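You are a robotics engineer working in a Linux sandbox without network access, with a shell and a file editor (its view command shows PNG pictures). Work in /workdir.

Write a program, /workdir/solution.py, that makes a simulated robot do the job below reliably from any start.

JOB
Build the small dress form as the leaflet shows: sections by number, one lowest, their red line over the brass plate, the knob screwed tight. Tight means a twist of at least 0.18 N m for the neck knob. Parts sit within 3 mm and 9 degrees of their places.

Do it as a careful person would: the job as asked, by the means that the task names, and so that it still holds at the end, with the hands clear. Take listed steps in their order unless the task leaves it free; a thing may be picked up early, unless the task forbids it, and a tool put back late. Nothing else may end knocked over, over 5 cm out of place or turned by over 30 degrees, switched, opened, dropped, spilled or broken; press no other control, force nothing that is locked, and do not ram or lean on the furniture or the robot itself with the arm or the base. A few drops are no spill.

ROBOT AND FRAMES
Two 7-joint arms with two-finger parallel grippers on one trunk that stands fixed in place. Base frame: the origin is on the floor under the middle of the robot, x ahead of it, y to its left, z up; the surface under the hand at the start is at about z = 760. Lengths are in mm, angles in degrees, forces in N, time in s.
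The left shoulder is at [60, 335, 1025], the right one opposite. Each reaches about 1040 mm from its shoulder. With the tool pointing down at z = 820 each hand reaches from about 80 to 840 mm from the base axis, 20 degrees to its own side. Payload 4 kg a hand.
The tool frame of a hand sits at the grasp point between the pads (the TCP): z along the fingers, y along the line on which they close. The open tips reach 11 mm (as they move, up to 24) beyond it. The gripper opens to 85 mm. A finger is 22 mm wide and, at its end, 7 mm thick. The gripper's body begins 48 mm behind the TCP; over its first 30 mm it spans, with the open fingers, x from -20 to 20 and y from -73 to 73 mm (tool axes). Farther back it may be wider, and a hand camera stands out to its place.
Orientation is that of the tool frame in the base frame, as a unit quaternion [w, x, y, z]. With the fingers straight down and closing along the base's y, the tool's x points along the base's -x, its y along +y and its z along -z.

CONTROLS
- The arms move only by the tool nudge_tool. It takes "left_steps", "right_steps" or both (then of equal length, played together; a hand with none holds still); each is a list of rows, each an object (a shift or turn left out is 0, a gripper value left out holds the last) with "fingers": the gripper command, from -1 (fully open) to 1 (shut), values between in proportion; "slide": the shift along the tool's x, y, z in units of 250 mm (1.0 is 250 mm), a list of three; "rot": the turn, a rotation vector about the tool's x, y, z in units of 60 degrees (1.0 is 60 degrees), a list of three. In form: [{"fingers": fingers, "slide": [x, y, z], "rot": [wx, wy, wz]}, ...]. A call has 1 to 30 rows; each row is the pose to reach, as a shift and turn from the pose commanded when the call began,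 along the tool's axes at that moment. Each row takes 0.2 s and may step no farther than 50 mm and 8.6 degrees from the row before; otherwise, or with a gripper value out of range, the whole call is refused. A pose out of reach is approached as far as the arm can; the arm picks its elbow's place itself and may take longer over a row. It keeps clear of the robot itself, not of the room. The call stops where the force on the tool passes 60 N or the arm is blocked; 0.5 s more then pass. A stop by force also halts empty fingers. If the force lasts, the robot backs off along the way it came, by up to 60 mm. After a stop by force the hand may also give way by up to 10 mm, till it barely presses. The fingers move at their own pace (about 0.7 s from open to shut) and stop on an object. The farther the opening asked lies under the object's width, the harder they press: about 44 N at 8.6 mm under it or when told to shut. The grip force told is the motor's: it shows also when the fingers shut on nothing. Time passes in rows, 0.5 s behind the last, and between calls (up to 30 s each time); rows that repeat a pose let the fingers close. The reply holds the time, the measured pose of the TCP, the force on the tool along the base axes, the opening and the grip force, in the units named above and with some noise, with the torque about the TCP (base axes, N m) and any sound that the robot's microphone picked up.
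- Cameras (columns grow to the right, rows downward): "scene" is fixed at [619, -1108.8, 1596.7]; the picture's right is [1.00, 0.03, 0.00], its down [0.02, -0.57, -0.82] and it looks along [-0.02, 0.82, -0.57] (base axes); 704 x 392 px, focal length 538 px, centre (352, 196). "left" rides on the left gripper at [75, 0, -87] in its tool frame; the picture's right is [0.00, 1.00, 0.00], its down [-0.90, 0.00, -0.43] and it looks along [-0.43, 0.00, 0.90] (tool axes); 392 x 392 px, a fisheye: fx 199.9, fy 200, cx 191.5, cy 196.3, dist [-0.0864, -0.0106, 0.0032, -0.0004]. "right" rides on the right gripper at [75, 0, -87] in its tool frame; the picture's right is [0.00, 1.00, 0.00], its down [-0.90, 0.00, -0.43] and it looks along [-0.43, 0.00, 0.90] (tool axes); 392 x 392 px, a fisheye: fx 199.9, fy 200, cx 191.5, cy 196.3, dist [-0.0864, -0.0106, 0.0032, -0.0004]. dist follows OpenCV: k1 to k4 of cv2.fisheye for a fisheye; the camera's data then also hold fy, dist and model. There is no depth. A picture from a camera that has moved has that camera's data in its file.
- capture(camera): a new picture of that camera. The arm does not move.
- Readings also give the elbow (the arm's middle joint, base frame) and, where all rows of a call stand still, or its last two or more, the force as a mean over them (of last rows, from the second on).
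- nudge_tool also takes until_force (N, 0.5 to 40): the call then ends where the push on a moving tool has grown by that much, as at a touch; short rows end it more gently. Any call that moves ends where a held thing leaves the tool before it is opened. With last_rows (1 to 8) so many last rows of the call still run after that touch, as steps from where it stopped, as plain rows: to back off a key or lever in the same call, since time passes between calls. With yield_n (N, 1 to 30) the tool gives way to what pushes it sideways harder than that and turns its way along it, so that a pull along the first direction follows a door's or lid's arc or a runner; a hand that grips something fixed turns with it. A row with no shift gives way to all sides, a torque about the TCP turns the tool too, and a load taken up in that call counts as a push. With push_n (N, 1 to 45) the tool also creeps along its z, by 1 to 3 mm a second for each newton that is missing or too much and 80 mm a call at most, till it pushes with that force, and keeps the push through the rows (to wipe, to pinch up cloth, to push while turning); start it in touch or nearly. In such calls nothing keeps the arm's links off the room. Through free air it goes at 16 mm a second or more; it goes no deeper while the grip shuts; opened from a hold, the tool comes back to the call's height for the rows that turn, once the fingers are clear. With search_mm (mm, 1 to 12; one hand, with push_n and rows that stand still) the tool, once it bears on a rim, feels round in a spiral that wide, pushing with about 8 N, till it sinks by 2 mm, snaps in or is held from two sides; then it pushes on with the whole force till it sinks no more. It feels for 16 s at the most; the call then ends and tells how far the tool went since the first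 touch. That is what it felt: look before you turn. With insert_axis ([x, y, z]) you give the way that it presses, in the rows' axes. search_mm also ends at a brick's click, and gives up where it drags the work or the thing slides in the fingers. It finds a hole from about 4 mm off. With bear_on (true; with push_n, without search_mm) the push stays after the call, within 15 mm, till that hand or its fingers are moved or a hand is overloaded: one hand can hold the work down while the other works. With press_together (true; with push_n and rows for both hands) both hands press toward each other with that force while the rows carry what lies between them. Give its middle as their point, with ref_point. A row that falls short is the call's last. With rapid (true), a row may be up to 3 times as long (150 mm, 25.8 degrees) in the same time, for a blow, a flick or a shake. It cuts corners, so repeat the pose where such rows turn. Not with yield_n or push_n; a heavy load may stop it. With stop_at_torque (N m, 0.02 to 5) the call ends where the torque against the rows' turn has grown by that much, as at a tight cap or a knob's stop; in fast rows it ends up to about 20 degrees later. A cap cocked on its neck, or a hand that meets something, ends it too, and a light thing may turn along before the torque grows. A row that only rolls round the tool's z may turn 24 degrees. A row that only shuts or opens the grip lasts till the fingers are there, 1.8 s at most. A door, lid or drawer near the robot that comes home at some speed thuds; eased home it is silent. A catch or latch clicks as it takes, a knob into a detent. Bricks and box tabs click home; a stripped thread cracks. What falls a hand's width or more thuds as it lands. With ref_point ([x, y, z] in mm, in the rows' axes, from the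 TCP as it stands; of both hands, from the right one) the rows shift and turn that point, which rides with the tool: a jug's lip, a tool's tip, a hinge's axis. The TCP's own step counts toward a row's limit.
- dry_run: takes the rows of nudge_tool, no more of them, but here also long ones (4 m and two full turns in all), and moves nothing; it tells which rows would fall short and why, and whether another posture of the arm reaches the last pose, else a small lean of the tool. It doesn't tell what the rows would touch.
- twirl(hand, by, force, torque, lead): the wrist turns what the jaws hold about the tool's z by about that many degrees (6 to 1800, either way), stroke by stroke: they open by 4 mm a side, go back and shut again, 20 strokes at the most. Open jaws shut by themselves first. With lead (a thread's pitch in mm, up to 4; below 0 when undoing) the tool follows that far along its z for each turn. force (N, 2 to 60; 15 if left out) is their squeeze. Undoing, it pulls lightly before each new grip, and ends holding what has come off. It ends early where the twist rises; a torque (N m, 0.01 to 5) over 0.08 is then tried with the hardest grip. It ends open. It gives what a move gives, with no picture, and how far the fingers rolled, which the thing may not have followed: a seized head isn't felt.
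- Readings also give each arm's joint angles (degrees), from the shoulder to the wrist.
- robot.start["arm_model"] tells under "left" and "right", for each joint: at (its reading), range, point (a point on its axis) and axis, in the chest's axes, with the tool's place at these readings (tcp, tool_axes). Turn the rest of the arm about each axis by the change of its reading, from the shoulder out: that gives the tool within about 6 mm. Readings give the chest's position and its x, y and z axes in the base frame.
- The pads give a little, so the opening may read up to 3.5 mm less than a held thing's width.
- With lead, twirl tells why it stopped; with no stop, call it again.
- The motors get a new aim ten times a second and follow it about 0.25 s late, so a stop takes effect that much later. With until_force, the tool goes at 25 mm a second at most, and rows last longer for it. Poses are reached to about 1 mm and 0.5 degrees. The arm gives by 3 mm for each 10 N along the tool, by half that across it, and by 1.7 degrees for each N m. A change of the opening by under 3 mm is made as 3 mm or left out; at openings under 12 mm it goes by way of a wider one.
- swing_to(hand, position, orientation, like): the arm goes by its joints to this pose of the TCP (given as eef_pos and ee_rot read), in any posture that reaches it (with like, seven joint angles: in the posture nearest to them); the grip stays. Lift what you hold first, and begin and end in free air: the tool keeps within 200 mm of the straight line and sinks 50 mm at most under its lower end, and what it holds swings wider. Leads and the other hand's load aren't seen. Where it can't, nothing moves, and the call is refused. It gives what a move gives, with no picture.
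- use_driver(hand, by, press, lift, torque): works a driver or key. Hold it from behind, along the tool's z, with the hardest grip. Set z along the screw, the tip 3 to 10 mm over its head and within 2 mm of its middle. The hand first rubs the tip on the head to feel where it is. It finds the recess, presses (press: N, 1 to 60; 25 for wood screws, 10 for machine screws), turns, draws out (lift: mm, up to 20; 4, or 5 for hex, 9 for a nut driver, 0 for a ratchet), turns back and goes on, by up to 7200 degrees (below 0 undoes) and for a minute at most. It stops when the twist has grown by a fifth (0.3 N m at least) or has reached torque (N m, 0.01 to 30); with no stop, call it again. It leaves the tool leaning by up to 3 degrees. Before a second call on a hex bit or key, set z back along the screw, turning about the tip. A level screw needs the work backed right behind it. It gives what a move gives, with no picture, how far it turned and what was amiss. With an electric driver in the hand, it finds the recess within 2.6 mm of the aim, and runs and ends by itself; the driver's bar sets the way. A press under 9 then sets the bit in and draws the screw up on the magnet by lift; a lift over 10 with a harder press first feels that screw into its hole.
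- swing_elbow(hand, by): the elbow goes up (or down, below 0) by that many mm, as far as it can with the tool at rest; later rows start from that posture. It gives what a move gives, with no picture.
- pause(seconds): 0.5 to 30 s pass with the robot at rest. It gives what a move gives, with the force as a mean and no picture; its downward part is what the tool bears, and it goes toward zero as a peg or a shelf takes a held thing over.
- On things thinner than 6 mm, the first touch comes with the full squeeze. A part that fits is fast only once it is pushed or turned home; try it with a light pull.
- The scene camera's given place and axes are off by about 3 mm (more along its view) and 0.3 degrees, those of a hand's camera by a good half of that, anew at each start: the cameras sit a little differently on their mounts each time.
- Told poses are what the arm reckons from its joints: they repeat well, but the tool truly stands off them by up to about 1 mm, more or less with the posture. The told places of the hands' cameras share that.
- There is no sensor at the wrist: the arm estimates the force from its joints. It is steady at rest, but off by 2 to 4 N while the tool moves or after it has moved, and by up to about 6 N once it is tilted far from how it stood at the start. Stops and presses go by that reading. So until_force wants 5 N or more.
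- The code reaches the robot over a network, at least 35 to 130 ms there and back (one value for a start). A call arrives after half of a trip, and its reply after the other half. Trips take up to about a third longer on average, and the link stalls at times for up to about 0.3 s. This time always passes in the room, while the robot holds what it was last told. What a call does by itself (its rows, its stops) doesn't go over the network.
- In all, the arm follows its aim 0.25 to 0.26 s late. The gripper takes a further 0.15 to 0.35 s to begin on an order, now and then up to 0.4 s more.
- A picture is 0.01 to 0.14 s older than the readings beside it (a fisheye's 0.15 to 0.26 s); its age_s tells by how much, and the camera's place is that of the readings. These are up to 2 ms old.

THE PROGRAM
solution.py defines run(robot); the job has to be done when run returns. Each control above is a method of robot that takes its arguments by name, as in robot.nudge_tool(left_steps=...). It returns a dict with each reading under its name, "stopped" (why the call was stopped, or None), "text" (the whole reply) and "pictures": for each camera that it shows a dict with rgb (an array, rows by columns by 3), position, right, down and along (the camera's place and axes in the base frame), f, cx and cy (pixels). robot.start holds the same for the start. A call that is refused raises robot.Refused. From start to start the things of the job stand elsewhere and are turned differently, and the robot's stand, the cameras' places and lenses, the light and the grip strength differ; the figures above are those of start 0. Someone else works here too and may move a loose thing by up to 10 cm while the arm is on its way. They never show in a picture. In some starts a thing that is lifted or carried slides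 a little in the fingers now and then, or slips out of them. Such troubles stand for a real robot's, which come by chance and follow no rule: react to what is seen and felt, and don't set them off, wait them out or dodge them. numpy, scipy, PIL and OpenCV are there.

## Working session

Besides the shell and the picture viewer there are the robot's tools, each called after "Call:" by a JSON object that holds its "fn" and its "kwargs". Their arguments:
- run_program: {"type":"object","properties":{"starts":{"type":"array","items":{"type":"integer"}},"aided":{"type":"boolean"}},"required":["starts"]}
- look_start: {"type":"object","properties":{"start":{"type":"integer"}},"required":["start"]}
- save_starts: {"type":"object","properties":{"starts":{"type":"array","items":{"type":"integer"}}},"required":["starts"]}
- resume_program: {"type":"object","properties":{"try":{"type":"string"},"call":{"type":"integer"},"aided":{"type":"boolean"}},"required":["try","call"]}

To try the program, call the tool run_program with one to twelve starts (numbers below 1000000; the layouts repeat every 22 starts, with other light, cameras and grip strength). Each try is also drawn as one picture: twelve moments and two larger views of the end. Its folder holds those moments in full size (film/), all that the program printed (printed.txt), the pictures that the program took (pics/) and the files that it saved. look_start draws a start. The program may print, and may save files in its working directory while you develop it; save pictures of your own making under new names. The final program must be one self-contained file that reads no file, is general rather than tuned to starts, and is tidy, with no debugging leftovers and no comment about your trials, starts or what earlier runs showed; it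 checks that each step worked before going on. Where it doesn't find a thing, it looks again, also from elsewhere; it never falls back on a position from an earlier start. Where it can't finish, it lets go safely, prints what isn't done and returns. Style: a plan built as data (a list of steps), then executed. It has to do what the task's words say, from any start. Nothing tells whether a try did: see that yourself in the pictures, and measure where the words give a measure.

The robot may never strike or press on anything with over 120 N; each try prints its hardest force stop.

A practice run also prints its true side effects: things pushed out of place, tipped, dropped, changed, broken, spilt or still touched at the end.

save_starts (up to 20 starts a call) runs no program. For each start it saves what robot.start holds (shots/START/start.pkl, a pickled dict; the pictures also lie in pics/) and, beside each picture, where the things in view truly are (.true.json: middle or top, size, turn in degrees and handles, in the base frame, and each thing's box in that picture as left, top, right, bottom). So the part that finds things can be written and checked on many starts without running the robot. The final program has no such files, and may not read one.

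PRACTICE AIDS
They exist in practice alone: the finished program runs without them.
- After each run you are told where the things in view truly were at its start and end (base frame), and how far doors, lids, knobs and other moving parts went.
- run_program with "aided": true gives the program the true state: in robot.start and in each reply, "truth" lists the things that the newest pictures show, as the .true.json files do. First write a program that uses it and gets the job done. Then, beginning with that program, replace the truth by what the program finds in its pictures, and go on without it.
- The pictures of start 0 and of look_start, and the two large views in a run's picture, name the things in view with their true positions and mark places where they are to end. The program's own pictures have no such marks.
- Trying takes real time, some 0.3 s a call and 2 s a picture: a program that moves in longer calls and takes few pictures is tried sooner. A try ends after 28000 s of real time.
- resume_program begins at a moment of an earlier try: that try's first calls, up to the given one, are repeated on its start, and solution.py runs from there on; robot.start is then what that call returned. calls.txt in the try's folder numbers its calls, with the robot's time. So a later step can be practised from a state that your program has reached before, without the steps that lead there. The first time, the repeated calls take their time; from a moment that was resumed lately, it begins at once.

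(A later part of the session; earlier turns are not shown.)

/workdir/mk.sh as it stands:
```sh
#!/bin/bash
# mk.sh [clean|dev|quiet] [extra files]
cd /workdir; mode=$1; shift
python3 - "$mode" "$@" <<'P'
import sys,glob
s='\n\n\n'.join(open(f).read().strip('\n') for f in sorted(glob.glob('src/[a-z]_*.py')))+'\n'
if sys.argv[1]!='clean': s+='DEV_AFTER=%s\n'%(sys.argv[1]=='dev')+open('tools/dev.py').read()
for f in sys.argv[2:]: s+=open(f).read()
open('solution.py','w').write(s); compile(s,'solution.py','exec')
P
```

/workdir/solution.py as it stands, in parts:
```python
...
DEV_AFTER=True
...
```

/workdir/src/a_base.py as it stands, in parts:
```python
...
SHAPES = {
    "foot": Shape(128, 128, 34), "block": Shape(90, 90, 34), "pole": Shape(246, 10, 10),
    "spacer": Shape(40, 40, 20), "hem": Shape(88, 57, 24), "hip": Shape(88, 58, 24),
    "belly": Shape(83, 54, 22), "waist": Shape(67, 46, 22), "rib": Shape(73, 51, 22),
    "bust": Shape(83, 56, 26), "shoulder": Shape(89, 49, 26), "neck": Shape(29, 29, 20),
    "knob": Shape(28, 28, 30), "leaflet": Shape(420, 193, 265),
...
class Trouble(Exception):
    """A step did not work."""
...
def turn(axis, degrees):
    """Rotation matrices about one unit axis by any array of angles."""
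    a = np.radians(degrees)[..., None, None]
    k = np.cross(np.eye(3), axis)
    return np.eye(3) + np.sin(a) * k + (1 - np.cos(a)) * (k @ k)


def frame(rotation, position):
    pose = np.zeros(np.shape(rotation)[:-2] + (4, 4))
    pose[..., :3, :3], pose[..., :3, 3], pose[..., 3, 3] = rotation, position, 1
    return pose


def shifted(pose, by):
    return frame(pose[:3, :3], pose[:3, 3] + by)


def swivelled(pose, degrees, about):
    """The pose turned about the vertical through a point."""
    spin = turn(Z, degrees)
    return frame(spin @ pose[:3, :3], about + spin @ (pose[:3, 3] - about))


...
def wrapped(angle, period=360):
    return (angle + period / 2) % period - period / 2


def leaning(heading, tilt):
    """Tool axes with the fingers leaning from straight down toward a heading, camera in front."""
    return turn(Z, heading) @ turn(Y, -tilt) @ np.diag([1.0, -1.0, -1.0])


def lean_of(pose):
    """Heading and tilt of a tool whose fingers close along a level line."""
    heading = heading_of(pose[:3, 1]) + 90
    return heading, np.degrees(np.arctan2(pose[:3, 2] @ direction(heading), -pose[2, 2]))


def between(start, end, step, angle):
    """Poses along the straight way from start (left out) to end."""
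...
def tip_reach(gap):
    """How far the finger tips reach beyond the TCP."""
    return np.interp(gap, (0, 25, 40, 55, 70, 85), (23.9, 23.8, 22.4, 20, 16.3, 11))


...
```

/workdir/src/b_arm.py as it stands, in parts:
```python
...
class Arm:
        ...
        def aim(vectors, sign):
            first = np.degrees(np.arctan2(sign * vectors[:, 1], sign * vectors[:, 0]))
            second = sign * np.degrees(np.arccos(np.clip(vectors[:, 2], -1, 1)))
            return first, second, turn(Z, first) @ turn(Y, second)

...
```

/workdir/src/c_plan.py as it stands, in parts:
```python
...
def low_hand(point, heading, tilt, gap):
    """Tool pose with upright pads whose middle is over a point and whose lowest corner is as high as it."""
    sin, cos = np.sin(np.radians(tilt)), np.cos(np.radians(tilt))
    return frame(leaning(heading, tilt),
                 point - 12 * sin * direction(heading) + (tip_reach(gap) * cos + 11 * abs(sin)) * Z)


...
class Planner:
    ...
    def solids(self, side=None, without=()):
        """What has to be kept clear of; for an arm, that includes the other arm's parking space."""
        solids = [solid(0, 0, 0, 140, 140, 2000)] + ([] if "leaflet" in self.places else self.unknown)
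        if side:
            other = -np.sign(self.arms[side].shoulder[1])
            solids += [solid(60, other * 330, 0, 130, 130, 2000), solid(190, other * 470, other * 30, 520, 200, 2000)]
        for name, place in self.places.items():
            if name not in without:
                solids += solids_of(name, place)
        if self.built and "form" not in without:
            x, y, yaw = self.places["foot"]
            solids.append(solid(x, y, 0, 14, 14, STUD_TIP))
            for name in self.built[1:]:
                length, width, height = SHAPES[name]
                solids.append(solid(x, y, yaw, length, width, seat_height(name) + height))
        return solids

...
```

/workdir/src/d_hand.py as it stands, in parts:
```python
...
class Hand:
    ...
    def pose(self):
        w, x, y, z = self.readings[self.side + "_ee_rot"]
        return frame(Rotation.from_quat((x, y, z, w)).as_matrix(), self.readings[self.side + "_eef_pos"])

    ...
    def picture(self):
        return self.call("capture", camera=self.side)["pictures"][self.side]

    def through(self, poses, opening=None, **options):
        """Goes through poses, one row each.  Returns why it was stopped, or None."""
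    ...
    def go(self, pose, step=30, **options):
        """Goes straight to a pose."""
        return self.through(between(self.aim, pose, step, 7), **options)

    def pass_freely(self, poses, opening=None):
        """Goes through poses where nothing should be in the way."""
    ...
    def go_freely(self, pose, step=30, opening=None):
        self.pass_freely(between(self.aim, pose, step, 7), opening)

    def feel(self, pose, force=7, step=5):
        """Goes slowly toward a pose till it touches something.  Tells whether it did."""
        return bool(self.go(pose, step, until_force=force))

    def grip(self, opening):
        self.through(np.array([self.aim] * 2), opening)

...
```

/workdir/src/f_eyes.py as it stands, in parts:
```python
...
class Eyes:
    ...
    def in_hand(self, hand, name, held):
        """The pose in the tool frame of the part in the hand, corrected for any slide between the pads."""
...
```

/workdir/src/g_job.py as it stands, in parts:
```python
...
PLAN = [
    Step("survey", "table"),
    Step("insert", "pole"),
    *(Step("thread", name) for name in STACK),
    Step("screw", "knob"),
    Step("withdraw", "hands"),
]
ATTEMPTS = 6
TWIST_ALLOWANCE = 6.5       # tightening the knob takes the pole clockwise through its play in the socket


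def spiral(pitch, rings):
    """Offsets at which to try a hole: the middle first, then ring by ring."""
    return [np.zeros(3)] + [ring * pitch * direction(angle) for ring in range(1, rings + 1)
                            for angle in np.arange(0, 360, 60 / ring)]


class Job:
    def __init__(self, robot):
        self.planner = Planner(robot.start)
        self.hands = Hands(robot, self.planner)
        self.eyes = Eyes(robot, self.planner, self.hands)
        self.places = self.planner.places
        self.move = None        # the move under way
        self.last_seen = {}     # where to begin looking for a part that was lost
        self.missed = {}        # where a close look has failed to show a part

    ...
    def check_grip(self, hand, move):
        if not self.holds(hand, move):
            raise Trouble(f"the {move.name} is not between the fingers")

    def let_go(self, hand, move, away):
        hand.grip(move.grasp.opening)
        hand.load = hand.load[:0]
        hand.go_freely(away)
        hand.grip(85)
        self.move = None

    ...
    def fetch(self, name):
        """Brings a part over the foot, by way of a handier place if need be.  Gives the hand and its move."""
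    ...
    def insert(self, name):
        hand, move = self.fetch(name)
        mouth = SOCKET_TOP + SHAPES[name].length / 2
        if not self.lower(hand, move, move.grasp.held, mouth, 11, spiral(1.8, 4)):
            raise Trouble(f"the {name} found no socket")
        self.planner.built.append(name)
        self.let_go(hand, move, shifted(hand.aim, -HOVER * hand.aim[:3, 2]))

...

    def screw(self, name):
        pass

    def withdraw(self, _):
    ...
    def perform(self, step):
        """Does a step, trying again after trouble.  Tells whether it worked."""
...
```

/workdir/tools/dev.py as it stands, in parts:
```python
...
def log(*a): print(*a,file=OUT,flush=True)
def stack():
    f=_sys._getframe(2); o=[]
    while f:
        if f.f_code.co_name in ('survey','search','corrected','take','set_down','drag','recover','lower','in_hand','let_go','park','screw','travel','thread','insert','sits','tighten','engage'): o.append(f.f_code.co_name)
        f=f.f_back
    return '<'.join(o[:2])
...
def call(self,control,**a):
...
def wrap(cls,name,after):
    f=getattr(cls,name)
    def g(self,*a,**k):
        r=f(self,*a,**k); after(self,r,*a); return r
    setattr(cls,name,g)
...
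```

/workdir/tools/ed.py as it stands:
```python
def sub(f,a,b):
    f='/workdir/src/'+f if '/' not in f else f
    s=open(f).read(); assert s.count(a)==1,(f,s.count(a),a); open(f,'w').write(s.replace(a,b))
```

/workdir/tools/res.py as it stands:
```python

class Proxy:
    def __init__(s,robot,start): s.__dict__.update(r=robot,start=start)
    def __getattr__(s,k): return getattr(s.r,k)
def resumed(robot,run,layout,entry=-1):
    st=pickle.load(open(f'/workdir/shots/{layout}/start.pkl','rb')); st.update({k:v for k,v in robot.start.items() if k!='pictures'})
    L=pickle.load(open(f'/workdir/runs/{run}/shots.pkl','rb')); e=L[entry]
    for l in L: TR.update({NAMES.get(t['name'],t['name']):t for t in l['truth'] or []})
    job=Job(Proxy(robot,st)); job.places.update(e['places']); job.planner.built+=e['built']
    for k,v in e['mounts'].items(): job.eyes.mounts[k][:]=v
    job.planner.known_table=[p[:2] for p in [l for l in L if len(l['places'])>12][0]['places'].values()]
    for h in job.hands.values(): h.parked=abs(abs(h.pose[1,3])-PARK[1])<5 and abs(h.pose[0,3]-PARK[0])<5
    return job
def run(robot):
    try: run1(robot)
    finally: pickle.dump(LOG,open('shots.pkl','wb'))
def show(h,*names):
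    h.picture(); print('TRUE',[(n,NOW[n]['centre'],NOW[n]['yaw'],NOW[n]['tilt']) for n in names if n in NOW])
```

```bash
cd /workdir; python3 - <<'E'
import sys; sys.path.insert(0,'tools')
from ed import sub
sub('g_job.py','''    def screw(self, name):
        pass
''','''    def start_knob(self):
        """Sets the knob on the stud, where it sinks lower than beside its hole, and gives it a first turn."""
        hand, move = self.fetch("knob")
        release = np.linalg.inv(self.eyes.in_hand(hand, "knob", move.grasp.held))
        wound_back = swivelled(move.target, STROKE / 2, move.target[:3, 3])

        def rest(offset, start):
            tool = shifted(wound_back, offset) @ release
            hand.go_freely(shifted(hand.aim, max(tool[2, 3] + start - hand.aim[2, 3], 0) * Z))
            hand.go_freely(shifted(tool, start * Z))
            touched = hand.feel(shifted(tool, -2 * Z), force=6, step=3)
            self.check_grip(hand, move)
            return hand.pose[2, 3] - tool[2, 3] if touched else np.nan

        beside = 6.5 * (wound_back @ release)[:3, 1]
        on_tip = np.nanmax([rest(beside, 22), rest(-beside, 22), -np.inf])
        for offset in spiral(3, 2) if on_tip > 0 else ():
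            if 2 < on_tip - rest(offset, on_tip + 4) < 6:
                break
        else:
            raise Trouble("the knob does not go onto the stud")
        axis = move.target[:3, 3] + offset
        self.wrench = move._replace(target=frame(move.target[:3, :3], axis))
        hand.go(swivelled(hand.aim, -STROKE / 2, axis))
        hand.go(swivelled(hand.aim, -STROKE / 2, axis))
        self.planner.built.append("knob")
        self.let_go(hand, move, shifted(hand.aim, 45 * Z))

    def knob_height(self, hand):
        """How far the knob is above its seat, felt with the tips of the shut fingers."""
        axes = (self.wrench.target @ np.linalg.inv(self.wrench.grasp.held))[:3, :3]
        tips = np.array([-11 * (axes[2, 0] > 0.1), 0, tip_reach(0)])
        tool = frame(axes, self.wrench.target[:3, 3] + SHAPES["knob"].height * Z - axes @ tips)
        hand.go_freely(shifted(hand.aim, (tool[2, 3] + 18 - hand.aim[2, 3]) * Z))
        hand.go_freely(shifted(tool, 18 * Z))
        hand.grip(0)
        touched = hand.feel(shifted(tool, -6 * Z), force=6, step=3)
        height = hand.pose[2, 3] - tool[2, 3]
        hand.go_freely(shifted(tool, 18 * Z))
        hand.grip(STROKE_OPENING)
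        if not touched:
            raise Trouble("the knob is not on the stud")
        return height

    def turn_knob(self, hand, height, strokes):
        """Turns the knob with the hardest grip, following it down from its height."""
        move, angles = self.wrench, np.linspace(STROKE / 2, -STROKE / 2, 13)
        for stroke in range(strokes):
            knob = shifted(move.target, max(height - stroke * DESCENT, 0.5) * Z)
            arc = np.array([swivelled(knob, angle, knob[:3, 3]) for angle in angles]) @ np.linalg.inv(move.grasp.held)
            hand.pass_freely(arc[::-1] if stroke else between(hand.aim, arc[0], 20, 7), STROKE_OPENING)
            hand.through(arc, 0)
            self.check_grip(hand, move)
        hand.grip(STROKE_OPENING)

    def screw(self, name):
        """Turns the knob till it is down on the neck and further strokes only slip."""
        if name not in self.planner.built:
            self.start_knob()
        hand = self.hands[self.wrench.side]
        height = self.knob_height(hand)
        for _ in range(6):
            self.turn_knob(hand, height, max(int(height / DESCENT) + 1, 5))
            before, height = height, self.knob_height(hand)
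            if before - height < 0.7:
                if height > 2.5:
                    break
                return hand.go_freely(shifted(hand.aim, 50 * Z))
        raise Trouble("the knob does not screw down")
''')
sub('g_job.py','''ATTEMPTS = 6
''','''ATTEMPTS = 6
STROKE = 100                # how far the knob is turned with one grip
STROKE_OPENING = 40
DESCENT = 1.25 * STROKE / 360       # of the knob in one stroke
''')
sub('g_job.py','''        self.move = None        # the move under way
''','''        self.move = None        # the move under way
        self.wrench = None      # the move that has set the knob on the stud
''')
sub('c_plan.py','''            for name in self.built[1:]:
                length''','''            for name in self.built[1:]:
                length''')
open('tools/dev.py','a').write('''wrap(Job,'knob_height',lambda s,r,h:(h.picture(),log('KNOB height %.1f'%r,[(k,NOW[k]['centre'],NOW[k]['yaw'],NOW[k]['tilt']) for k in ('knob','pole') if k in NOW])))
''')
s=open('tools/dev.py').read(); open('tools/dev.py','w').write(s.replace("'sits','tighten','engage'","'rest','turn_knob','knob_height','start_knob'"))
E
cat > tools/x8.py <<'E'
def run1(robot):
    job=resumed(robot,'026_start2',2)
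    _g=grasps
    globals()['grasps']=lambda n,p,d=False:[g._replace(final=abs(lean_of(g.pose)[1]-25)<1) for g in _g(n,p,d)]
    print(job.perform(PLAN[-2]))
    hand=job.hands[job.wrench.side]; c=job.wrench.target[:3,3]
    v=frame(leaning(lean_of(hand.aim)[0],0),c+26.5*Z); hand.grip(50); hand.go(shifted(v,40*Z)); hand.go(v)
    def tw(by,t):
        r=hand.call('twirl',hand=hand.side,by=by,force=60,lead=1.25*np.sign(by),**({'torque':t} if t else {})); hand.aim=hand.pose; hand.picture()
        print(by,t,r['stopped'],NOW['knob']['centre'][2],NOW['knob']['yaw'],NOW['pole']['yaw'],r['text'].split('\n')[-1][:90]); hand.grip(45); hand.go(v)
    tw(-120,None); tw(-120,1.0)
    hand.go(shifted(hand.aim,60*Z))
E
./mk.sh dev tools/res.py tools/x8.py
```

```text
(no output)
```

Call:
{"fn": "resume_program", "kwargs": {"try": "026_start2", "call": 303, "aided": true}}

```text
start 2: the program ran to its end; ended at 889 s after 106 calls; force stops 0; side effects: none; picture: runs/029_start2/film.png
truly, at the start (base frame, mm): form foot middle [582.0, -27.0, 777.0], turned 146.0 degrees; form pole middle [734.0, -259.0, 770.0], turned 166.0 degrees; hem spacer middle [730.0, 4.0, 770.0], turned -13.0 degrees; hem section middle [326.0, 209.0, 772.0], turned -26.0 degrees; hip section middle [526.0, -196.0, 772.0], turned 32.0 degrees; belly section middle [588.0, 140.0, 771.0], turned -41.0 degrees; waist section middle [650.0, -294.0, 771.0], turned 163.0 degrees; rib section middle [353.0, 50.0, 771.0], turned 59.0 degrees; bust section middle [527.0, 231.0, 773.0], turned -45.0 degrees; shoulder section middle [437.0, 114.0, 773.0], turned -33.0 degrees; form neck middle [437.0, -112.0, 770.0], turned -91.0 degrees; neck knob middle [674.0, -129.0, 775.0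], turned 27.0 degrees; leaflet middle [773.0, 260.0, 893.0], turned -63.0 degrees
truly, at the end (base frame, mm): form foot middle [582.0, -27.0, 777.0], turned 146.0 degrees; form pole middle [582.0, -27.0, 892.0], turned 150.0 degrees; hem section middle [582.0, -27.0, 830.0], turned 155.0 degrees; hip section middle [582.0, -27.0, 854.0], turned 154.0 degrees; belly section middle [582.0, -27.0, 877.0], turned 153.0 degrees; waist section middle [582.0, -27.0, 899.0], turned 152.0 degrees; rib section middle [582.0, -26.0, 921.0], turned 154.0 degrees; bust section middle [583.0, -24.0, 945.0], turned 153.0 degrees; shoulder section middle [582.0, -26.0, 971.0], turned 153.0 degrees; form neck middle [582.0, -27.0, 994.0], turned -32.0 degrees; neck knob middle [582.0, -27.0, 1019.0], turned -156.0 degrees; leaflet middle [773.0, 260.0, 893.0], turned -63.0 degrees
True
-120 None None 1019.0 85.0 151.0 strokes: 3
-120 1.0 None 1019.0 -156.0 150.0 strokes: 2
```

```bash
cd /workdir; d=$(ls -d runs/* | tail -1); grep -v '^   #' $d/log.txt | cut -c1-200; grep 'rest' $d/log.txt | cut -c1-100
```

```text
MOVE knob mount right [43. 25.]
NOTICE knob True [ 0.9 -2.2 -0. ] wrong: []
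REFIT score 0.80
INHAND knob change [ 0.6 -0.  -0. ] 0.0 err [ 0.2 -1.   0. ] (np.float64(-0.8), 0)
KNOB height 6.4 [('knob', [582.0, -27.0, 1026.0], -36.0, 0), ('pole', [582.0, -27.0, 892.0], 142.0, 0)]
KNOB height -0.4 [('knob', [582.0, -27.0, 1019.0], -129.0, 0), ('pole', [582.0, -27.0, 892.0], 142.0, 0)]
KNOB height -0.4 [('knob', [582.0, -27.0, 1019.0], 57.0, 0), ('pole', [582.0, -27.0, 892.0], 141.0, 0)]
   #9 617 r nudge rest<start_knob [ 578.1  -30.6 1078.6] F [-0.4 -2.3 -0.8] gap 28.1 22.5 J [ 12  25
   #10 620 r nudge rest<start_knob [ 588.5  -35.2 1054.3] F [-1.6 -1.6  0.4] gap 28.1 22.5 J [ -5  3
   #11 622 r nudge rest<start_knob [ 588.6  -34.2 1043.3] F [-0.4 -2.1  0.9] gap 28.1 23.6 J [ -6  4
   #12 622 r nudge rest<start_knob [ 587.8  -34.3 1055. ] F [-1.2 -1.5 -0.9] gap 28.1 22.9 J [ -5  4
   #13 623 r nudge rest<start_knob [ 574.9  -33.9 1053.6] F [-1.9 -1.2 -1. ] gap 28.1 22.4 J [ -6  3
   #14 625 r nudge rest<start_knob [ 575.4  -32.7 1043. ] F [-1.4 -2.3  0.3] gap 28.1 23.3 J [ -6  3
   #15 626 r nudge rest<start_knob [ 574.6  -33.2 1047.5] F [-1.4 -1.8  0.6] gap 28.1 22.5 J [ -6  3
   #16 627 r nudge rest<start_knob [ 581.2  -33.9 1047.6] F [-2.5 -1.5  0.6] gap 28.1 22.9 J [ -6  3
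   #17 628 r nudge rest<start_knob [ 581.1  -34.  1039.2] F [-2.3 -1.2  0.1] gap 28.1 22.9 J [ -6  3
```

```bash
cd /workdir; tail -3 runs/029_start2/calls.txt; cat > tools/x9.py <<'E'
def run1(robot):
    job=resumed(robot,'029_start2',2); hand=job.hands['right']; v=hand.pose
    def tw(by,t,f=15):
        r=hand.call('twirl',hand=hand.side,by=by,force=f,lead=1.25*np.sign(by),**({'torque':t} if t else {})); hand.aim=hand.pose; hand.picture()
        print(by,t,f,(r['stopped'] or '')[:70],'rel',wrapped(NOW['knob']['yaw']-NOW['pole']['yaw']),NOW['pole']['yaw'],[l[:60] for l in r['text'].split('\n') if not l.startswith(('left','right','clock','chest','stopped'))]); hand.grip(45); hand.go(v)
    tw(100,.06)
    for t in (.05,.07,.09,.12,.15,.18,.18,.2,.22,.25,.4): tw(120,t)
    tw(-120,None,60)
    hand.go(shifted(hand.aim,60*Z))
E
./mk.sh dev tools/res.py tools/x9.py
```

```text
407 883.1 s nudge_tool
408 887.3 s nudge_tool
409 888.5 s nudge_tool
```

Call:
{"fn": "resume_program", "kwargs": {"try": "029_start2", "call": 408, "aided": true}}

```text
start 2: the program crashed; ended at 891 s after 0 calls; force stops 0; side effects: none; picture: runs/030_start2/film.png
truly, at the start (base frame, mm): form foot middle [582.0, -27.0, 777.0], turned 146.0 degrees; form pole middle [734.0, -259.0, 770.0], turned 166.0 degrees; hem spacer middle [730.0, 4.0, 770.0], turned -13.0 degrees; hem section middle [326.0, 209.0, 772.0], turned -26.0 degrees; hip section middle [526.0, -196.0, 772.0], turned 32.0 degrees; belly section middle [588.0, 140.0, 771.0], turned -41.0 degrees; waist section middle [650.0, -294.0, 771.0], turned 163.0 degrees; rib section middle [353.0, 50.0, 771.0], turned 59.0 degrees; bust section middle [527.0, 231.0, 773.0], turned -45.0 degrees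; shoulder section middle [437.0, 114.0, 773.0], turned -33.0 degrees; form neck middle [437.0, -112.0, 770.0], turned -91.0 degrees; neck knob middle [674.0, -129.0, 775.0], turned 27.0 degrees; leaflet middle [773.0, 260.0, 893.0], turned -63.0 degrees
truly, at the end (base frame, mm): form foot middle [582.0, -27.0, 777.0], turned 146.0 degrees; form pole middle [582.0, -27.0, 892.0], turned 151.0 degrees; hem section middle [582.0, -27.0, 830.0], turned 155.0 degrees; hip section middle [582.0, -27.0, 854.0], turned 155.0 degrees; belly section middle [582.0, -27.0, 877.0], turned 153.0 degrees; waist section middle [582.0, -27.0, 899.0], turned 153.0 degrees; rib section middle [582.0, -26.0, 921.0], turned 155.0 degrees; bust section middle [583.0, -24.0, 945.0], turned 153.0 degrees; shoulder section middle [582.0, -26.0, 971.0], turned 154.0 degrees; form neck middle [582.0, -27.0, 994.0], turned -32.0 degrees; neck knob middle [582.0, -27.0, 1019.0], turned -81.0 degrees; leaflet middle [773.0, 260.0, 893.0], turned -63.0 degrees; pole block middle [838.0, -284.0, 777.0], turned -68.0 degrees
Traceback (most recent call last):
  File "solution.py", line 1697, in run
    try: run1(robot)
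         ~~~~^^^^^^^
  File "solution.py", line 1702, in run1
    job=resumed(robot,'029_start2',2); hand=job.hands['right']; v=hand.pose
  File "solution.py", line 1693, in resumed
    job.planner.known_table=[p[:2] for p in [l for l in L if len(l['places'])>12][0]['places'].values()]
                                            ~~~~~~~~~~~~~~~~~~~~~~~~~~~~~~~~~~~~~^^^
IndexError: list index out of range
```

```bash
cd /workdir; sed -i "s/job.planner.known_table=.*/job.planner.known_table=[p[:2] for p in max(L,key=lambda l:len(l['places']))['places'].values()]/" tools/res.py; ./mk.sh dev tools/res.py tools/x9.py
```

```text
(no output)
```

Call:
{"fn": "resume_program", "kwargs": {"try": "029_start2", "call": 408, "aided": true}}

```text
start 2: the program ran to its end; ended at 1104 s after 53 calls; force stops 0; side effects: none; picture: runs/031_start2/film.png
truly, at the start (base frame, mm): form foot middle [582.0, -27.0, 777.0], turned 146.0 degrees; form pole middle [734.0, -259.0, 770.0], turned 166.0 degrees; hem spacer middle [730.0, 4.0, 770.0], turned -13.0 degrees; hem section middle [326.0, 209.0, 772.0], turned -26.0 degrees; hip section middle [526.0, -196.0, 772.0], turned 32.0 degrees; belly section middle [588.0, 140.0, 771.0], turned -41.0 degrees; waist section middle [650.0, -294.0, 771.0], turned 163.0 degrees; rib section middle [353.0, 50.0, 771.0], turned 59.0 degrees; bust section middle [527.0, 231.0, 773.0], turned -45.0 degrees; shoulder section middle [437.0, 114.0, 773.0], turned -33.0 degrees; form neck middle [437.0, -112.0, 770.0], turned -91.0 degrees; neck knob middle [674.0, -129.0, 775.0], turned 27.0 degrees; leaflet middle [773.0, 260.0, 893.0], turned -63.0 degrees
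truly, at the end (base frame, mm): form foot middle [582.0, -27.0, 777.0], turned 146.0 degrees; form pole middle [582.0, -27.0, 892.0], turned 151.0 degrees; hem spacer middle [582.0, -27.0, 808.0], turned -26.0 degrees; hem section middle [582.0, -27.0, 830.0], turned 155.0 degrees; hip section middle [582.0, -27.0, 854.0], turned 155.0 degrees; belly section middle [582.0, -27.0, 877.0], turned 154.0 degrees; waist section middle [582.0, -27.0, 899.0], turned 153.0 degrees; rib section middle [582.0, -26.0, 921.0], turned 155.0 degrees; bust section middle [583.0, -24.0, 945.0], turned 153.0 degrees; shoulder section middle [582.0, -26.0, 971.0], turned 154.0 degrees; form neck middle [582.0, -27.0, 994.0], turned -32.0 degrees; neck knob middle [582.0, -27.0, 1019.0], turned 67.0 degrees; leaflet middle [773.0, 260.0, 893.0], turned -63.0 degrees
100 0.06 15  rel 38.0 141.0 ['fingers rolled: 100.0', 'strokes: 2']
120 0.05 15 the twist at the wrist rose to the torque asked for rel -71.0 144.0 ['fingers rolled: 96.0', 'strokes: 3']
120 0.07 15 the twist at the wrist rose to the torque asked for rel -81.0 144.0 ['fingers rolled: 2.0', 'strokes: 2']
120 0.09 15 the twist at the wrist rose to the torque asked for rel -84.0 145.0 ['fingers rolled: 3.0', 'strokes: 2']
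120 0.12 15 the twist at the wrist rose to the torque asked for rel -84.0 146.0 ['fingers rolled: 2.0', 'strokes: 2']
120 0.15 15 the twist at the wrist rose to the torque asked for rel -83.0 144.0 ['fingers rolled: 9.0', 'strokes: 2']
120 0.18 15 the twist at the wrist rose to the torque asked for rel -84.0 144.0 ['fingers rolled: 9.0', 'strokes: 2']
120 0.18 15 the twist at the wrist rose to the torque asked for rel -84.0 144.0 ['fingers rolled: 9.0', 'strokes: 2']
120 0.2 15 the twist at the wrist rose to the torque asked for rel -84.0 144.0 ['fingers rolled: 50.0', 'strokes: 2']
120 0.22 15  rel -84.0 141.0 ['fingers rolled: 120.0', 'strokes: 2']
120 0.25 15  rel -85.0 141.0 ['fingers rolled: 120.0', 'strokes: 2']
120 0.4 15  rel -85.0 141.0 ['fingers rolled: 120.0', 'strokes: 2']
-120 None 60  rel -84.0 151.0 ['fingers rolled: -120.0', 'strokes: 3']
```

```bash
cd /workdir; cat > tools/x9.py <<'E'
def run1(robot):
    job=resumed(robot,'029_start2',2); hand=job.hands['right']; c=np.array([582,-27.8,1004.]); H=43
    v=frame(leaning(H,0),c+26.5*Z)
    def rel(): hand.picture(); return wrapped(NOW['knob']['yaw']-NOW['pole']['yaw']+85)
    def tw(by,t,f=15):
        hand.grip(45); hand.go(v)
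        r=hand.call('twirl',hand=hand.side,by=by,force=f,lead=1.25*np.sign(by),**({'torque':t} if t else {})); hand.aim=hand.pose; return r['stopped']
    def gauge(label):
        o=[rel()]
        for t in (.09,.11,.13,.15,.165,.18,.195,.21,.3):
            s=tw(-50,t); o.append('%g%s'%(t,'h' if s else ''))
            if not s:
                o.append(rel())
                if abs(o[-1])>15: break
        print(label,*o)
    def manual(tilt,n,rows=13):
        hand.grip(45); tool=low_hand(c+3*Z,H,tilt,28); arc=np.array([swivelled(tool,a,c) for a in np.linspace(50,-50,rows)])
        for k in range(n):
            hand.go(arc[0],opening=40); hand.through(arc,0)
        hand.grip(45)
    tw(300,.05)
    for t in (.12,.15,.18): tw(150,t); tw(60,t); gauge('twirl %g'%t)
    manual(25,4); gauge('manual 25')
    manual(0,4); gauge('manual 0')
    manual(12,4); gauge('manual 12')
    manual(25,4,30); gauge('manual 25 slow')
    tw(150,.2); gauge('twirl .2')
    hand.grip(45); hand.go(shifted(hand.aim,60*Z))
E
./mk.sh dev tools/res.py tools/x9.py
```

```text
(no output)
```

Call:
{"fn": "resume_program", "kwargs": {"try": "029_start2", "call": 408, "aided": true}}

```text
start 2: the program ran to its end; ended at 1394 s after 130 calls; force stops 0; side effects: none; picture: runs/032_start2/film.png
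truly, at the start (base frame, mm): form foot middle [582.0, -27.0, 777.0], turned 146.0 degrees; form pole middle [734.0, -259.0, 770.0], turned 166.0 degrees; hem spacer middle [730.0, 4.0, 770.0], turned -13.0 degrees; hem section middle [326.0, 209.0, 772.0], turned -26.0 degrees; hip section middle [526.0, -196.0, 772.0], turned 32.0 degrees; belly section middle [588.0, 140.0, 771.0], turned -41.0 degrees; waist section middle [650.0, -294.0, 771.0], turned 163.0 degrees; rib section middle [353.0, 50.0, 771.0], turned 59.0 degrees; bust section middle [527.0, 231.0, 773.0], turned -45.0 degrees; shoulder section middle [437.0, 114.0, 773.0], turned -33.0 degrees; form neck middle [437.0, -112.0, 770.0], turned -91.0 degrees; neck knob middle [674.0, -129.0, 775.0], turned 27.0 degrees; leaflet middle [773.0, 260.0, 893.0], turned -63.0 degrees
truly, at the end (base frame, mm): form foot middle [582.0, -27.0, 777.0], turned 146.0 degrees; form pole middle [582.0, -27.0, 892.0], turned 151.0 degrees; hem spacer middle [582.0, -27.0, 808.0], turned -26.0 degrees; hem section middle [582.0, -27.0, 830.0], turned 155.0 degrees; hip section middle [582.0, -27.0, 854.0], turned 155.0 degrees; belly section middle [582.0, -27.0, 877.0], turned 153.0 degrees; waist section middle [582.0, -27.0, 899.0], turned 153.0 degrees; rib section middle [582.0, -26.0, 921.0], turned 155.0 degrees; bust section middle [584.0, -24.0, 945.0], turned 153.0 degrees; shoulder section middle [582.0, -26.0, 971.0], turned 153.0 degrees; form neck middle [582.0, -27.0, 994.0], turned -32.0 degrees; neck knob middle [582.0, -27.0, 1019.0], turned 121.0 degrees; leaflet middle [773.0, 260.0, 893.0], turned -63.0 degrees
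twirl 0.12 2.0 0.09h 0.11 56.0
twirl 0.15 3.0 0.09h 0.11 56.0
twirl 0.18 2.0 0.09h 0.11 58.0
manual 25 1.0 0.09h 0.11 56.0
manual 0 1.0 0.09h 0.11 57.0
manual 12 1.0 0.09h 0.11 57.0
manual 25 slow 1.0 0.09h 0.11 55.0
twirl .2 2.0 0.09h 0.11 55.0
```

```bash
cd /workdir; python3 - <<'E'
s=open('tools/dev.py').read()
s=s.replace("wrap(Job,'knob_height',lambda s,r,h:(h.picture(),log(","wrap(Job,'knob_height',lambda s,r,h:(DEV_AFTER and h.picture(),log(")
open('tools/dev.py','w').write(s)
E
./mk.sh quiet
```

```text
(no output)
```

Call:
{"fn": "run_program", "kwargs": {"starts": [0,1,4,5,9,11], "aided": true}}

```text
start 0: the program ran to its end; ended at 1150 s after 561 calls; force stops 0; side effects: none; picture: runs/033_start0/film.png
truly, at the start (base frame, mm): form foot middle [727.0, 67.0, 777.0], turned -40.0 degrees; form pole middle [794.0, -288.0, 770.0], turned 45.0 degrees; hem spacer middle [587.0, -103.0, 770.0], turned -42.0 degrees; hem section middle [418.0, 301.0, 772.0], turned 43.0 degrees; hip section middle [717.0, -126.0, 772.0], turned -105.0 degrees; belly section middle [618.0, 186.0, 771.0], turned -33.0 degrees; waist section middle [626.0, -190.0, 771.0], turned -15.0 degrees; rib section middle [498.0, 150.0, 771.0], turned 43.0 degrees; bust section middle [564.0, 338.0, 773.0], turned -52.0 degrees; shoulder section middle [519.0, 265.0, 773.0], turned -51.0 degrees; form neck middle [533.0, -51.0, 770.0], turned -103.0 degrees; neck knob middle [850.0, -33.0, 775.0], turned -110.0 degrees; pole block middle [861.0, -236.0, 777.0], turned -68.0 degrees
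truly, at the end (base frame, mm): form foot middle [737.0, 62.0, 777.0], turned 143.0 degrees; form pole middle [737.0, 62.0, 892.0], turned -41.0 degrees; hem spacer middle [737.0, 62.0, 808.0], turned 140.0 degrees; hem section middle [737.0, 62.0, 830.0], turned 142.0 degrees; hip section middle [737.0, 62.0, 854.0], turned 142.0 degrees; belly section middle [737.0, 62.0, 877.0], turned 142.0 degrees; waist section middle [737.0, 62.0, 899.0], turned 142.0 degrees; rib section middle [737.0, 63.0, 921.0], turned 142.0 degrees; bust section middle [739.0, 64.0, 945.0], turned 142.0 degrees; shoulder section middle [737.0, 62.0, 971.0], turned 142.0 degrees; form neck middle [736.0, 62.0, 994.0], turned 138.0 degrees; neck knob middle [737.0, 62.0, 1019.0], turned 108.0 degrees
Trouble at 'thread rib': the rib does not go in.
Trouble at 'thread bust': the bust does not go in.
Trouble at 'thread bust': the bust does not go in.
Trouble at 'screw knob': the knob is not on the stud.
Trouble at 'screw knob': the knob is not on the stud.
Trouble at 'screw knob': the knob is not on the stud.
Trouble at 'screw knob': the knob is not on the stud.
Trouble at 'screw knob': the knob is not on the stud.
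Trouble at 'screw knob': the knob is not on the stud.
Not done: screw knob

start 1: the program ran to its end; ended at 1185 s after 580 calls; force stops 0; side effects: none; picture: runs/033_start1/film.png
truly, at the start (base frame, mm): form foot middle [685.0, 118.0, 777.0], turned 143.0 degrees; form pole middle [957.0, -102.0, 770.0], turned 32.0 degrees; hem spacer middle [717.0, -166.0, 770.0], turned -76.0 degrees; hem section middle [410.0, 245.0, 772.0], turned -57.0 degrees; hip section middle [601.0, -53.0, 772.0], turned -142.0 degrees; belly section middle [533.0, 198.0, 771.0], turned -71.0 degrees; waist section middle [575.0, -235.0, 771.0], turned 56.0 degrees; rib section middle [391.0, 114.0, 771.0], turned 16.0 degrees; bust section middle [535.0, 386.0, 773.0], turned -47.0 degrees; shoulder section middle [486.0, 317.0, 773.0], turned -59.0 degrees; form neck middle [430.0, 3.0, 770.0], turned -93.0 degrees; neck knob middle [744.0, -88.0, 775.0], turned -128.0 degrees; leaflet middle [808.0, 366.0, 893.0], turned -63.0 degrees
truly, at the end (base frame, mm): form foot middle [685.0, 118.0, 777.0], turned 143.0 degrees; form pole middle [685.0, 118.0, 892.0], turned 146.0 degrees; hem spacer middle [685.0, 118.0, 808.0], turned -30.0 degrees; hem section middle [685.0, 118.0, 830.0], turned 151.0 degrees; hip section middle [685.0, 118.0, 854.0], turned 149.0 degrees; belly section middle [685.0, 118.0, 877.0], turned 151.0 degrees; waist section middle [685.0, 118.0, 899.0], turned 150.0 degrees; rib section middle [686.0, 119.0, 921.0], turned 147.0 degrees; bust section middle [687.0, 121.0, 945.0], turned 149.0 degrees; shoulder section middle [686.0, 118.0, 971.0], turned 146.0 degrees; form neck middle [430.0, 3.0, 770.0], turned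 -93.0 degrees; neck knob middle [744.0, -88.0, 775.0], turned -128.0 degrees
Trouble at 'thread shoulder': the shoulder is not between the fingers.
Trouble at 'thread shoulder': the shoulder was not found.
Trouble at 'thread shoulder': the shoulder was not found.
Trouble at 'thread shoulder': the shoulder was not found.
Trouble at 'thread shoulder': the shoulder was not found.
Trouble at 'thread shoulder': the shoulder was not found.
Not done: thread shoulder, thread neck, screw knob

start 4: the program ran to its end; ended at 877 s after 399 calls; force stops 0; side effects: none; picture: runs/033_start4/film.png
truly, at the start (base frame, mm): form foot middle [587.0, -41.0, 777.0], turned -91.0 degrees; form pole middle [917.0, -150.0, 770.0], turned 0.0 degrees; hem spacer middle [479.0, -165.0, 770.0], turned -177.0 degrees; hem section middle [350.0, 168.0, 772.0], turned -69.0 degrees; hip section middle [540.0, -250.0, 772.0], turned -168.0 degrees; belly section middle [550.0, 145.0, 771.0], turned -93.0 degrees; waist section middle [627.0, -351.0, 771.0], turned -47.0 degrees; rib section middle [409.0, -71.0, 771.0], turned 162.0 degrees; bust section middle [505.0, 277.0, 773.0], turned -50.0 degrees; shoulder section middle [442.0, 66.0, 773.0], turned -37.0 degrees; form neck middle [725.0, -93.0, 770.0], turned 65.0 degrees; neck knob middle [681.0, -270.0, 775.0], turned 177.0 degrees; leaflet middle [773.0, 260.0, 893.0], turned -63.0 degrees; pole block middle [846.0, -270.0, 777.0], turned -71.0 degrees
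truly, at the end (base frame, mm): form foot middle [585.0, -42.0, 777.0], turned -94.0 degrees; form pole middle [585.0, -42.0, 892.0], turned -7.0 degrees; hem spacer middle [585.0, -42.0, 808.0], turned 176.0 degrees; hem section middle [585.0, -42.0, 830.0], turned -93.0 degrees; hip section middle [585.0, -42.0, 854.0], turned -93.0 degrees; belly section middle [585.0, -42.0, 877.0], turned -94.0 degrees; waist section middle [585.0, -42.0, 899.0], turned -94.0 degrees; rib section middle [585.0, -42.0, 921.0], turned -95.0 degrees; bust section middle [582.0, -42.0, 945.0], turned -94.0 degrees; shoulder section middle [585.0, -42.0, 971.0], turned -94.0 degrees; form neck middle [585.0, -42.0, 994.0], turned 82.0 degrees; neck knob middle [585.0, -42.0, 1019.0], turned -154.0 degrees
The dress form is built.

start 5: the program ran to its end; ended at 885 s after 405 calls; force stops 0; side effects: none; picture: runs/033_start5/film.png
truly, at the start (base frame, mm): form foot middle [581.0, 127.0, 777.0], turned -43.0 degrees; form pole middle [750.0, -188.0, 770.0], turned -18.0 degrees; hem spacer middle [767.0, -59.0, 770.0], turned -174.0 degrees; hem section middle [418.0, 285.0, 772.0], turned -45.0 degrees; hip section middle [539.0, -182.0, 772.0], turned 122.0 degrees; belly section middle [649.0, 235.0, 771.0], turned 130.0 degrees; waist section middle [675.0, -257.0, 771.0], turned 29.0 degrees; rib section middle [399.0, 163.0, 771.0], turned -46.0 degrees; bust section middle [493.0, 360.0, 773.0], turned -112.0 degrees; shoulder section middle [522.0, 240.0, 773.0], turned 36.0 degrees; form neck middle [672.0, -30.0, 770.0], turned 114.0 degrees; neck knob middle [696.0, -135.0, 775.0], turned -62.0 degrees; leaflet middle [808.0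, 366.0, 893.0], turned -63.0 degrees
truly, at the end (base frame, mm): form foot middle [575.0, 124.0, 777.0], turned -137.0 degrees; form pole middle [575.0, 124.0, 892.0], turned 40.0 degrees; hem spacer middle [575.0, 124.0, 808.0], turned 133.0 degrees; hem section middle [575.0, 124.0, 830.0], turned -137.0 degrees; hip section middle [575.0, 124.0, 854.0], turned -139.0 degrees; belly section middle [575.0, 124.0, 877.0], turned -137.0 degrees; waist section middle [575.0, 124.0, 899.0], turned -137.0 degrees; rib section middle [574.0, 125.0, 921.0], turned -137.0 degrees; bust section middle [573.0, 126.0, 945.0], turned -138.0 degrees; shoulder section middle [575.0, 125.0, 971.0], turned -138.0 degrees; form neck middle [575.0, 124.0, 994.0], turned 38.0 degrees; neck knob middle [575.0, 124.0, 1019.0], turned -76.0 degrees
The dress form is built.

start 9: the program ran to its end; ended at 934 s after 445 calls; force stops 0; side effects: none; picture: runs/033_start9/film.png
truly, at the start (base frame, mm): form foot middle [624.0, -81.0, 777.0], turned 16.0 degrees; form pole middle [853.0, -70.0, 770.0], turned -1.0 degrees; hem spacer middle [937.0, -181.0, 770.0], turned 142.0 degrees; hem section middle [407.0, 160.0, 772.0], turned -147.0 degrees; hip section middle [564.0, -246.0, 772.0], turned -169.0 degrees; belly section middle [690.0, 113.0, 771.0], turned -60.0 degrees; waist section middle [742.0, -377.0, 771.0], turned -154.0 degrees; rib section middle [491.0, -6.0, 771.0], turned 99.0 degrees; bust section middle [601.0, 233.0, 773.0], turned -54.0 degrees; shoulder section middle [561.0, 100.0, 773.0], turned -72.0 degrees; form neck middle [806.0, -187.0, 770.0], turned 89.0 degrees; neck knob middle [670.0, -219.0, 775.0],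 turned 174.0 degrees; leaflet middle [879.0, 224.0, 893.0], turned -63.0 degrees
truly, at the end (base frame, mm): form foot middle [624.0, -81.0, 777.0], turned 16.0 degrees; form pole middle [624.0, -81.0, 892.0], turned -168.0 degrees; hem spacer middle [624.0, -80.0, 808.0], turned -167.0 degrees; hem section middle [624.0, -81.0, 830.0], turned 16.0 degrees; hip section middle [624.0, -81.0, 854.0], turned 16.0 degrees; belly section middle [624.0, -80.0, 877.0], turned 12.0 degrees; waist section middle [624.0, -80.0, 899.0], turned 14.0 degrees; rib section middle [624.0, -81.0, 921.0], turned 15.0 degrees; bust section middle [624.0, -84.0, 945.0], turned 13.0 degrees; shoulder section middle [624.0, -81.0, 971.0], turned 13.0 degrees; form neck middle [624.0, -80.0, 994.0], turned 101.0 degrees; neck knob middle [624.0, -81.0, 1019.0], turned -170.0 degrees
Trouble at 'insert pole': the pole could not be brought to the foot.
The dress form is built.

start 11: the program ran to its end; ended at 766 s after 370 calls; force stops 0; side effects: none; picture: runs/033_start11/film.png
truly, at the start (base frame, mm): form foot middle [686.0, 107.0, 777.0], turned -116.0 degrees; form pole middle [926.0, -119.0, 770.0], turned 11.0 degrees; hem spacer middle [723.0, -115.0, 770.0], turned 107.0 degrees; hem section middle [393.0, 319.0, 772.0], turned -31.0 degrees; hip section middle [534.0, -10.0, 772.0], turned 134.0 degrees; belly section middle [621.0, 324.0, 771.0], turned -63.0 degrees; waist section middle [624.0, -158.0, 771.0], turned -103.0 degrees; rib section middle [503.0, 188.0, 771.0], turned 77.0 degrees; bust section middle [563.0, 422.0, 773.0], turned -62.0 degrees; shoulder section middle [563.0, 259.0, 773.0], turned -53.0 degrees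; form neck middle [781.0, 190.0, 770.0], turned -143.0 degrees; neck knob middle [773.0, 5.0, 775.0], turned -11.0 degrees; leaflet middle [843.0, 401.0, 893.0], turned -63.0 degrees
truly, at the end (base frame, mm): form foot middle [686.0, 107.0, 777.0], turned -116.0 degrees; form pole middle [686.0, 107.0, 892.0], turned 67.0 degrees; hem spacer middle [686.0, 106.0, 808.0], turned 158.0 degrees; hem section middle [686.0, 106.0, 830.0], turned -109.0 degrees; hip section middle [534.0, -10.0, 772.0], turned 134.0 degrees; belly section middle [621.0, 324.0, 771.0], turned -63.0 degrees; waist section middle [624.0, -158.0, 771.0], turned -103.0 degrees; rib section middle [503.0, 188.0, 771.0], turned 77.0 degrees; bust section middle [563.0, 422.0, 773.0], turned -62.0 degrees; shoulder section middle [563.0, 259.0, 773.0], turned -53.0 degrees; form neck middle [781.0, 190.0, 770.0], turned -143.0 degrees; neck knob middle [773.0, 5.0, 775.0], turned -11.0 degrees
Trouble at 'thread hem': the left hand did not arrive: None.
Trouble at 'thread hem': the left hand did not arrive: None.
Trouble at 'thread hem': the hem was not found.
Trouble at 'thread hem': the hem was not found.
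Trouble at 'thread hem': the hem was not found.
Trouble at 'thread hem': the hem was not found.
Not done: thread hem, thread hip, thread belly, thread waist, thread rib, thread bust, thread shoulder, thread neck, screw knob
```

```bash
cd /workdir; echo == 11; grep -B7 -A5 -m1 'TROUBLE' runs/033_start11/log.txt | cut -c1-150; echo == 1; grep -B6 -A4 -m1 'TROUBLE' runs/033_start1/log.txt | cut -c1-230; echo == 9; grep -v '^   #' runs/033_start9/log.txt | sed -n 2,30p | cut -c1-70 | paste - - ; echo == 0; grep -E 'SURVEY|INHAND|SEATED|TROUB|KNOB' runs/033_start0/log.txt | sed 's/np.float64//' | cut -c1-130 | head -31
```

```text
== 11
   #105 228 l nudge lower<thread [ 681.4   94.7 1046.2] F [ 0.4  2.  -1.3] gap 56.9 26.4 J [  44   63    7   26 -132 -103   83] 
   #106 235 l nudge lower<thread [681.1  95.4 897.9] F [-0.3  0.9 -1.8] gap 56.9 26.6 J [  44   68    6   41 -133  -90   66] 
   #107 239 l nudge lower<thread [681.9  96.2 840.7] F [ 1.2  3.3 -1. ] gap 56.9 26.5 J [  44   73    6   42 -133  -86   62] stopped in row 14 (left h
SEATED hem True [0.6 1.3 0. ]
   #108 240 l nudge thread [682.9  96.1 841.2] F [ 0.4  3.7 -0.5] gap 56.9 26.6 J [  42   80    6   25 -136  -97   66] 
   #109 241 l nudge let_go<thread [682.7  95.  841.1] F [ 0.9  1.6 -2. ] gap 75.3 0.1 J [  42   80    6   25 -136  -98   66] 
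   #110 243 l nudge let_go<thread [ 682.1   95.1 1009.7] F [-0.5  1.8 -4. ] gap 75.3 0.1 J [  41   77    6    1 -130 -115   88] 
TROUBLE the left hand did not arrive: None
   #111 244 l nudge let_go<recover [ 682.1   94.9 1009.7] F [ 0.7  1.7 -3.2] gap 75.3 0.0 J [  41   76    6    1 -130 -115   88] 
   #112 252 l nudge let_go<recover [ 683.    96.8 1049.3] F [ 0.2  0.5 -3.4] gap 75.3 0.2 J [  41   74   -9    1 -113 -115   90] 
TROUBLE the left hand did not arrive: None
   #113 252 l nudge let_go<recover [ 682.7   96.9 1049.9] F [ 0.1  0.7 -3.8] gap 75.3 0.2 J [  41   74   -9    1 -113 -115   90] 
   #114 258 l nudge let_go<recover [ 681.3   98.8 1071.8] F [ 1.9  1.3 -4.5] gap 75.3 0.1 J [  42   72  -25    1  -96 -115   92] 
== 1
   #264 556 l nudge take<thread [436.4 171.8 784.1] F [ 0.2 -1.4  2.8] gap 46.5 38.1 J [  67   57   16  104   42   57 -151] 
   #265 558 l nudge thread [436.8 171.2 854. ] F [ 3.2 -3.  -0.5] gap 46.5 37.5 J [  67   48   17  104   41   63 -145] 
   #266 561 l swing travel<thread [593.6 237.9 916.2] F [ 1.2 -1.   0.2] gap 46.5 38.1 J [  42   31   18  108   53   34 -118] 
   #267 564 l swing travel<thread [ 666.5  364.3 1068.4] F [ 2.1 -1.2 -0.4] gap 46.5 38.4 J [ 15  14  16 111  64   6 -90] 
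   #268 565 l swing travel<thread [ 704.9  239.  1085.8] F [ 1.9 -0.4  0.2] gap 44.1 30.5 J [ 12  18  10 106  86 -10 -92] 
   #269 567 l swing travel<thread [ 677.6  124.4 1074.1] F [0.  0.4 1.2] gap 41.7 37.2 J [  7  21   0 101 105 -25 -88] 
TROUBLE the shoulder is not between the fingers
   #270 569 l nudge let_go<recover [ 677.6  124.3 1074.1] F [0.1 0.3 1.2] gap 67.2 0.1 J [  8  21   0 101 105 -25 -88] 
   #271 570 l nudge let_go<recover [ 677.6  124.3 1074. ] F [0.  0.3 1.3] gap 67.2 0.1 J [  8  21   0 101 105 -25 -88] 
   #272 571 l nudge let_go<recover [ 677.6  124.2 1073.1] F [0.4 0.8 1.9] gap 85.2 0.1 J [  7  21   0 101 104 -24 -88] 
   #273 573 l swing travel<search [ 643.3  256.2 1113. ] F [ 0.2 -1.9  1.5] gap 85.2 0.1 J [   7   10   11  107  119  -24 -106] 
== 9
NOTICE pole False  wrong: []	NOTICE pole False  wrong: []
NOTICE pole True [ 3.2 -2.4 -0.5] wrong: []	SURVEY leaf[-0.4 -2.4  1.2] rib[0.1 1.3 1. ] foot[0.9 2.  0.2] bust[3.
MOVE pole drag right [-2. 45.]	NOTICE pole True [   1.7    1.5 -178.2] wrong: [('pole', array([   1.7
MOVE pole drag right [ 1. 30.]	NOTICE pole True [-0.2 -0.2  0.2] wrong: []
MOVE pole drag right [-1. 45.]	NOTICE pole True [ 0.9 -1.  -1.2] wrong: []
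MOVE pole stage right [-44.  20.]	NOTICE pole True [-0.8  1.4  0.3] wrong: []
MOVE pole mount right [ 90. -20.]	NOTICE pole True [  3.3 -57.9   0.2] wrong: [('pole', array([  3.3, -5
MOVE pole mount right [ 90. -20.]	NOTICE pole True [1.5 0.1 0.4] wrong: []
MOVE pole mount right [ 90. -20.]	NOTICE pole True [  3.3 -56.7   0.4] wrong: [('pole', array([  3.3, -5
MOVE pole mount right [ 90. -20.]	NOTICE pole True [ 1.7  0.1 -0.6] wrong: []
MOVE pole mount right [ 89. -20.]	NOTICE pole True [  3.6 -59.    0.2] wrong: [('pole', array([  3.6, -5
MOVE pole mount right [ 90. -20.]	NOTICE pole True [ 1.7  1.1 -0.2] wrong: []
TROUBLE the pole could not be brought to the foot	MOVE pole mount right [ 90. -20.]
NOTICE pole True [ 0.2 -1.9  0.4] wrong: []	SEATED pole True [ 0.3 -0.6 -1.7]
MOVE spacer mount right [53. 55.]	
== 0
SURVEY leaf[ 1.1  0.4 -0.2] foot[-0.2  1.  -0.5] spac[-0.8  1.2 -0.8] rib[-0.5  1.4  2.6] bell[-0.5  1.4 -0.8] wais[ 0.3  1.3 -0.9
SEATED pole True [ 0.6 -0.1 -2.3]
INHAND spacer change [-3.7  0.   0. ] 0.0 err [-1.5 -2.7 -4.2] ((2.1), 0)
SEATED spacer True [-2.3 -3.2  1.4]
INHAND hem change [-0. -0.  0.] 0.0 err [-1.3  2.3  0. ] ((-0.4), 0)
SEATED hem True [-0.2  0.7 -0.1]
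INHAND hip change [-0.1 -0.  -0. ] 0.0 err [-1.   1.5 -1.3] ((-0.3), 0)
SEATED hip True [-0.7  0.6 -2.2]
INHAND belly change [-0.7 -0.  -0. ] 0.0 err [-1.4  2.1  0.1] ((-0.1), 0)
SEATED belly True [0.1 0.2 0.4]
INHAND waist change [-0.6 -0.   0. ] 0.0 err [-1.9  1.3 -1. ] ((0.4), 0)
SEATED waist True [ 0.2 -0.4  0.2]
INHAND rib change [ 1.3 -0.  -0. ] 0.0 err [-1.7  2.4  1.1] ((-1.2), 4)
TROUBLE the rib does not go in
INHAND rib change [ 1.1 -0.   0. ] 0.0 err [-1.7  1.5  2. ] ((-0.4), 0)
SEATED rib True [-0.2  2.5 -0.4]
INHAND bust change [-1.4 -0.  -0. ] 0.0 err [-0.3  3.8  1.8] ((0.8), 0)
TROUBLE the bust does not go in
INHAND bust change [-1.4 -0.  -0. ] 0.0 err [-0.2  3.8  1. ] ((1.9), 0)
TROUBLE the bust does not go in
INHAND bust change [-0.5 -0.   0. ] 0.0 err [1.2 4.4 2. ] ((1.3), 0)
SEATED bust True [3.5 0.7 0.7]
INHAND shoulder change [-0.5 -0.  -0. ] 0.0 err [-2.8  2.4 -0.2] ((0.4), 0)
SEATED shoulder True [2.3 3.2 0.9]
INHAND neck change [-2.5 -0.  -0. ] 0.0 err [-3.7  0.7  0.1] ((0.4), 1)
SEATED neck True [ 4.1  0.6 -0.6]
INHAND knob change [ 0.6 -0.   0. ] 0.0 err [-0.1  1.  -0. ] ((1.3), 0)
KNOB height 7.0 [('knob', [727.0, 67.0, 1064.0], -92.0, 0), ('pole', [732.0, 70.0, 892.0], 141.0, 0)]
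KNOB height -0.4 [('knob', [727.0, 67.0, 1064.0], -92.0, 0), ('pole', [732.0, 70.0, 892.0], 141.0, 0)]
TROUBLE the knob is not on the stud
TROUBLE the knob is not on the stud
```

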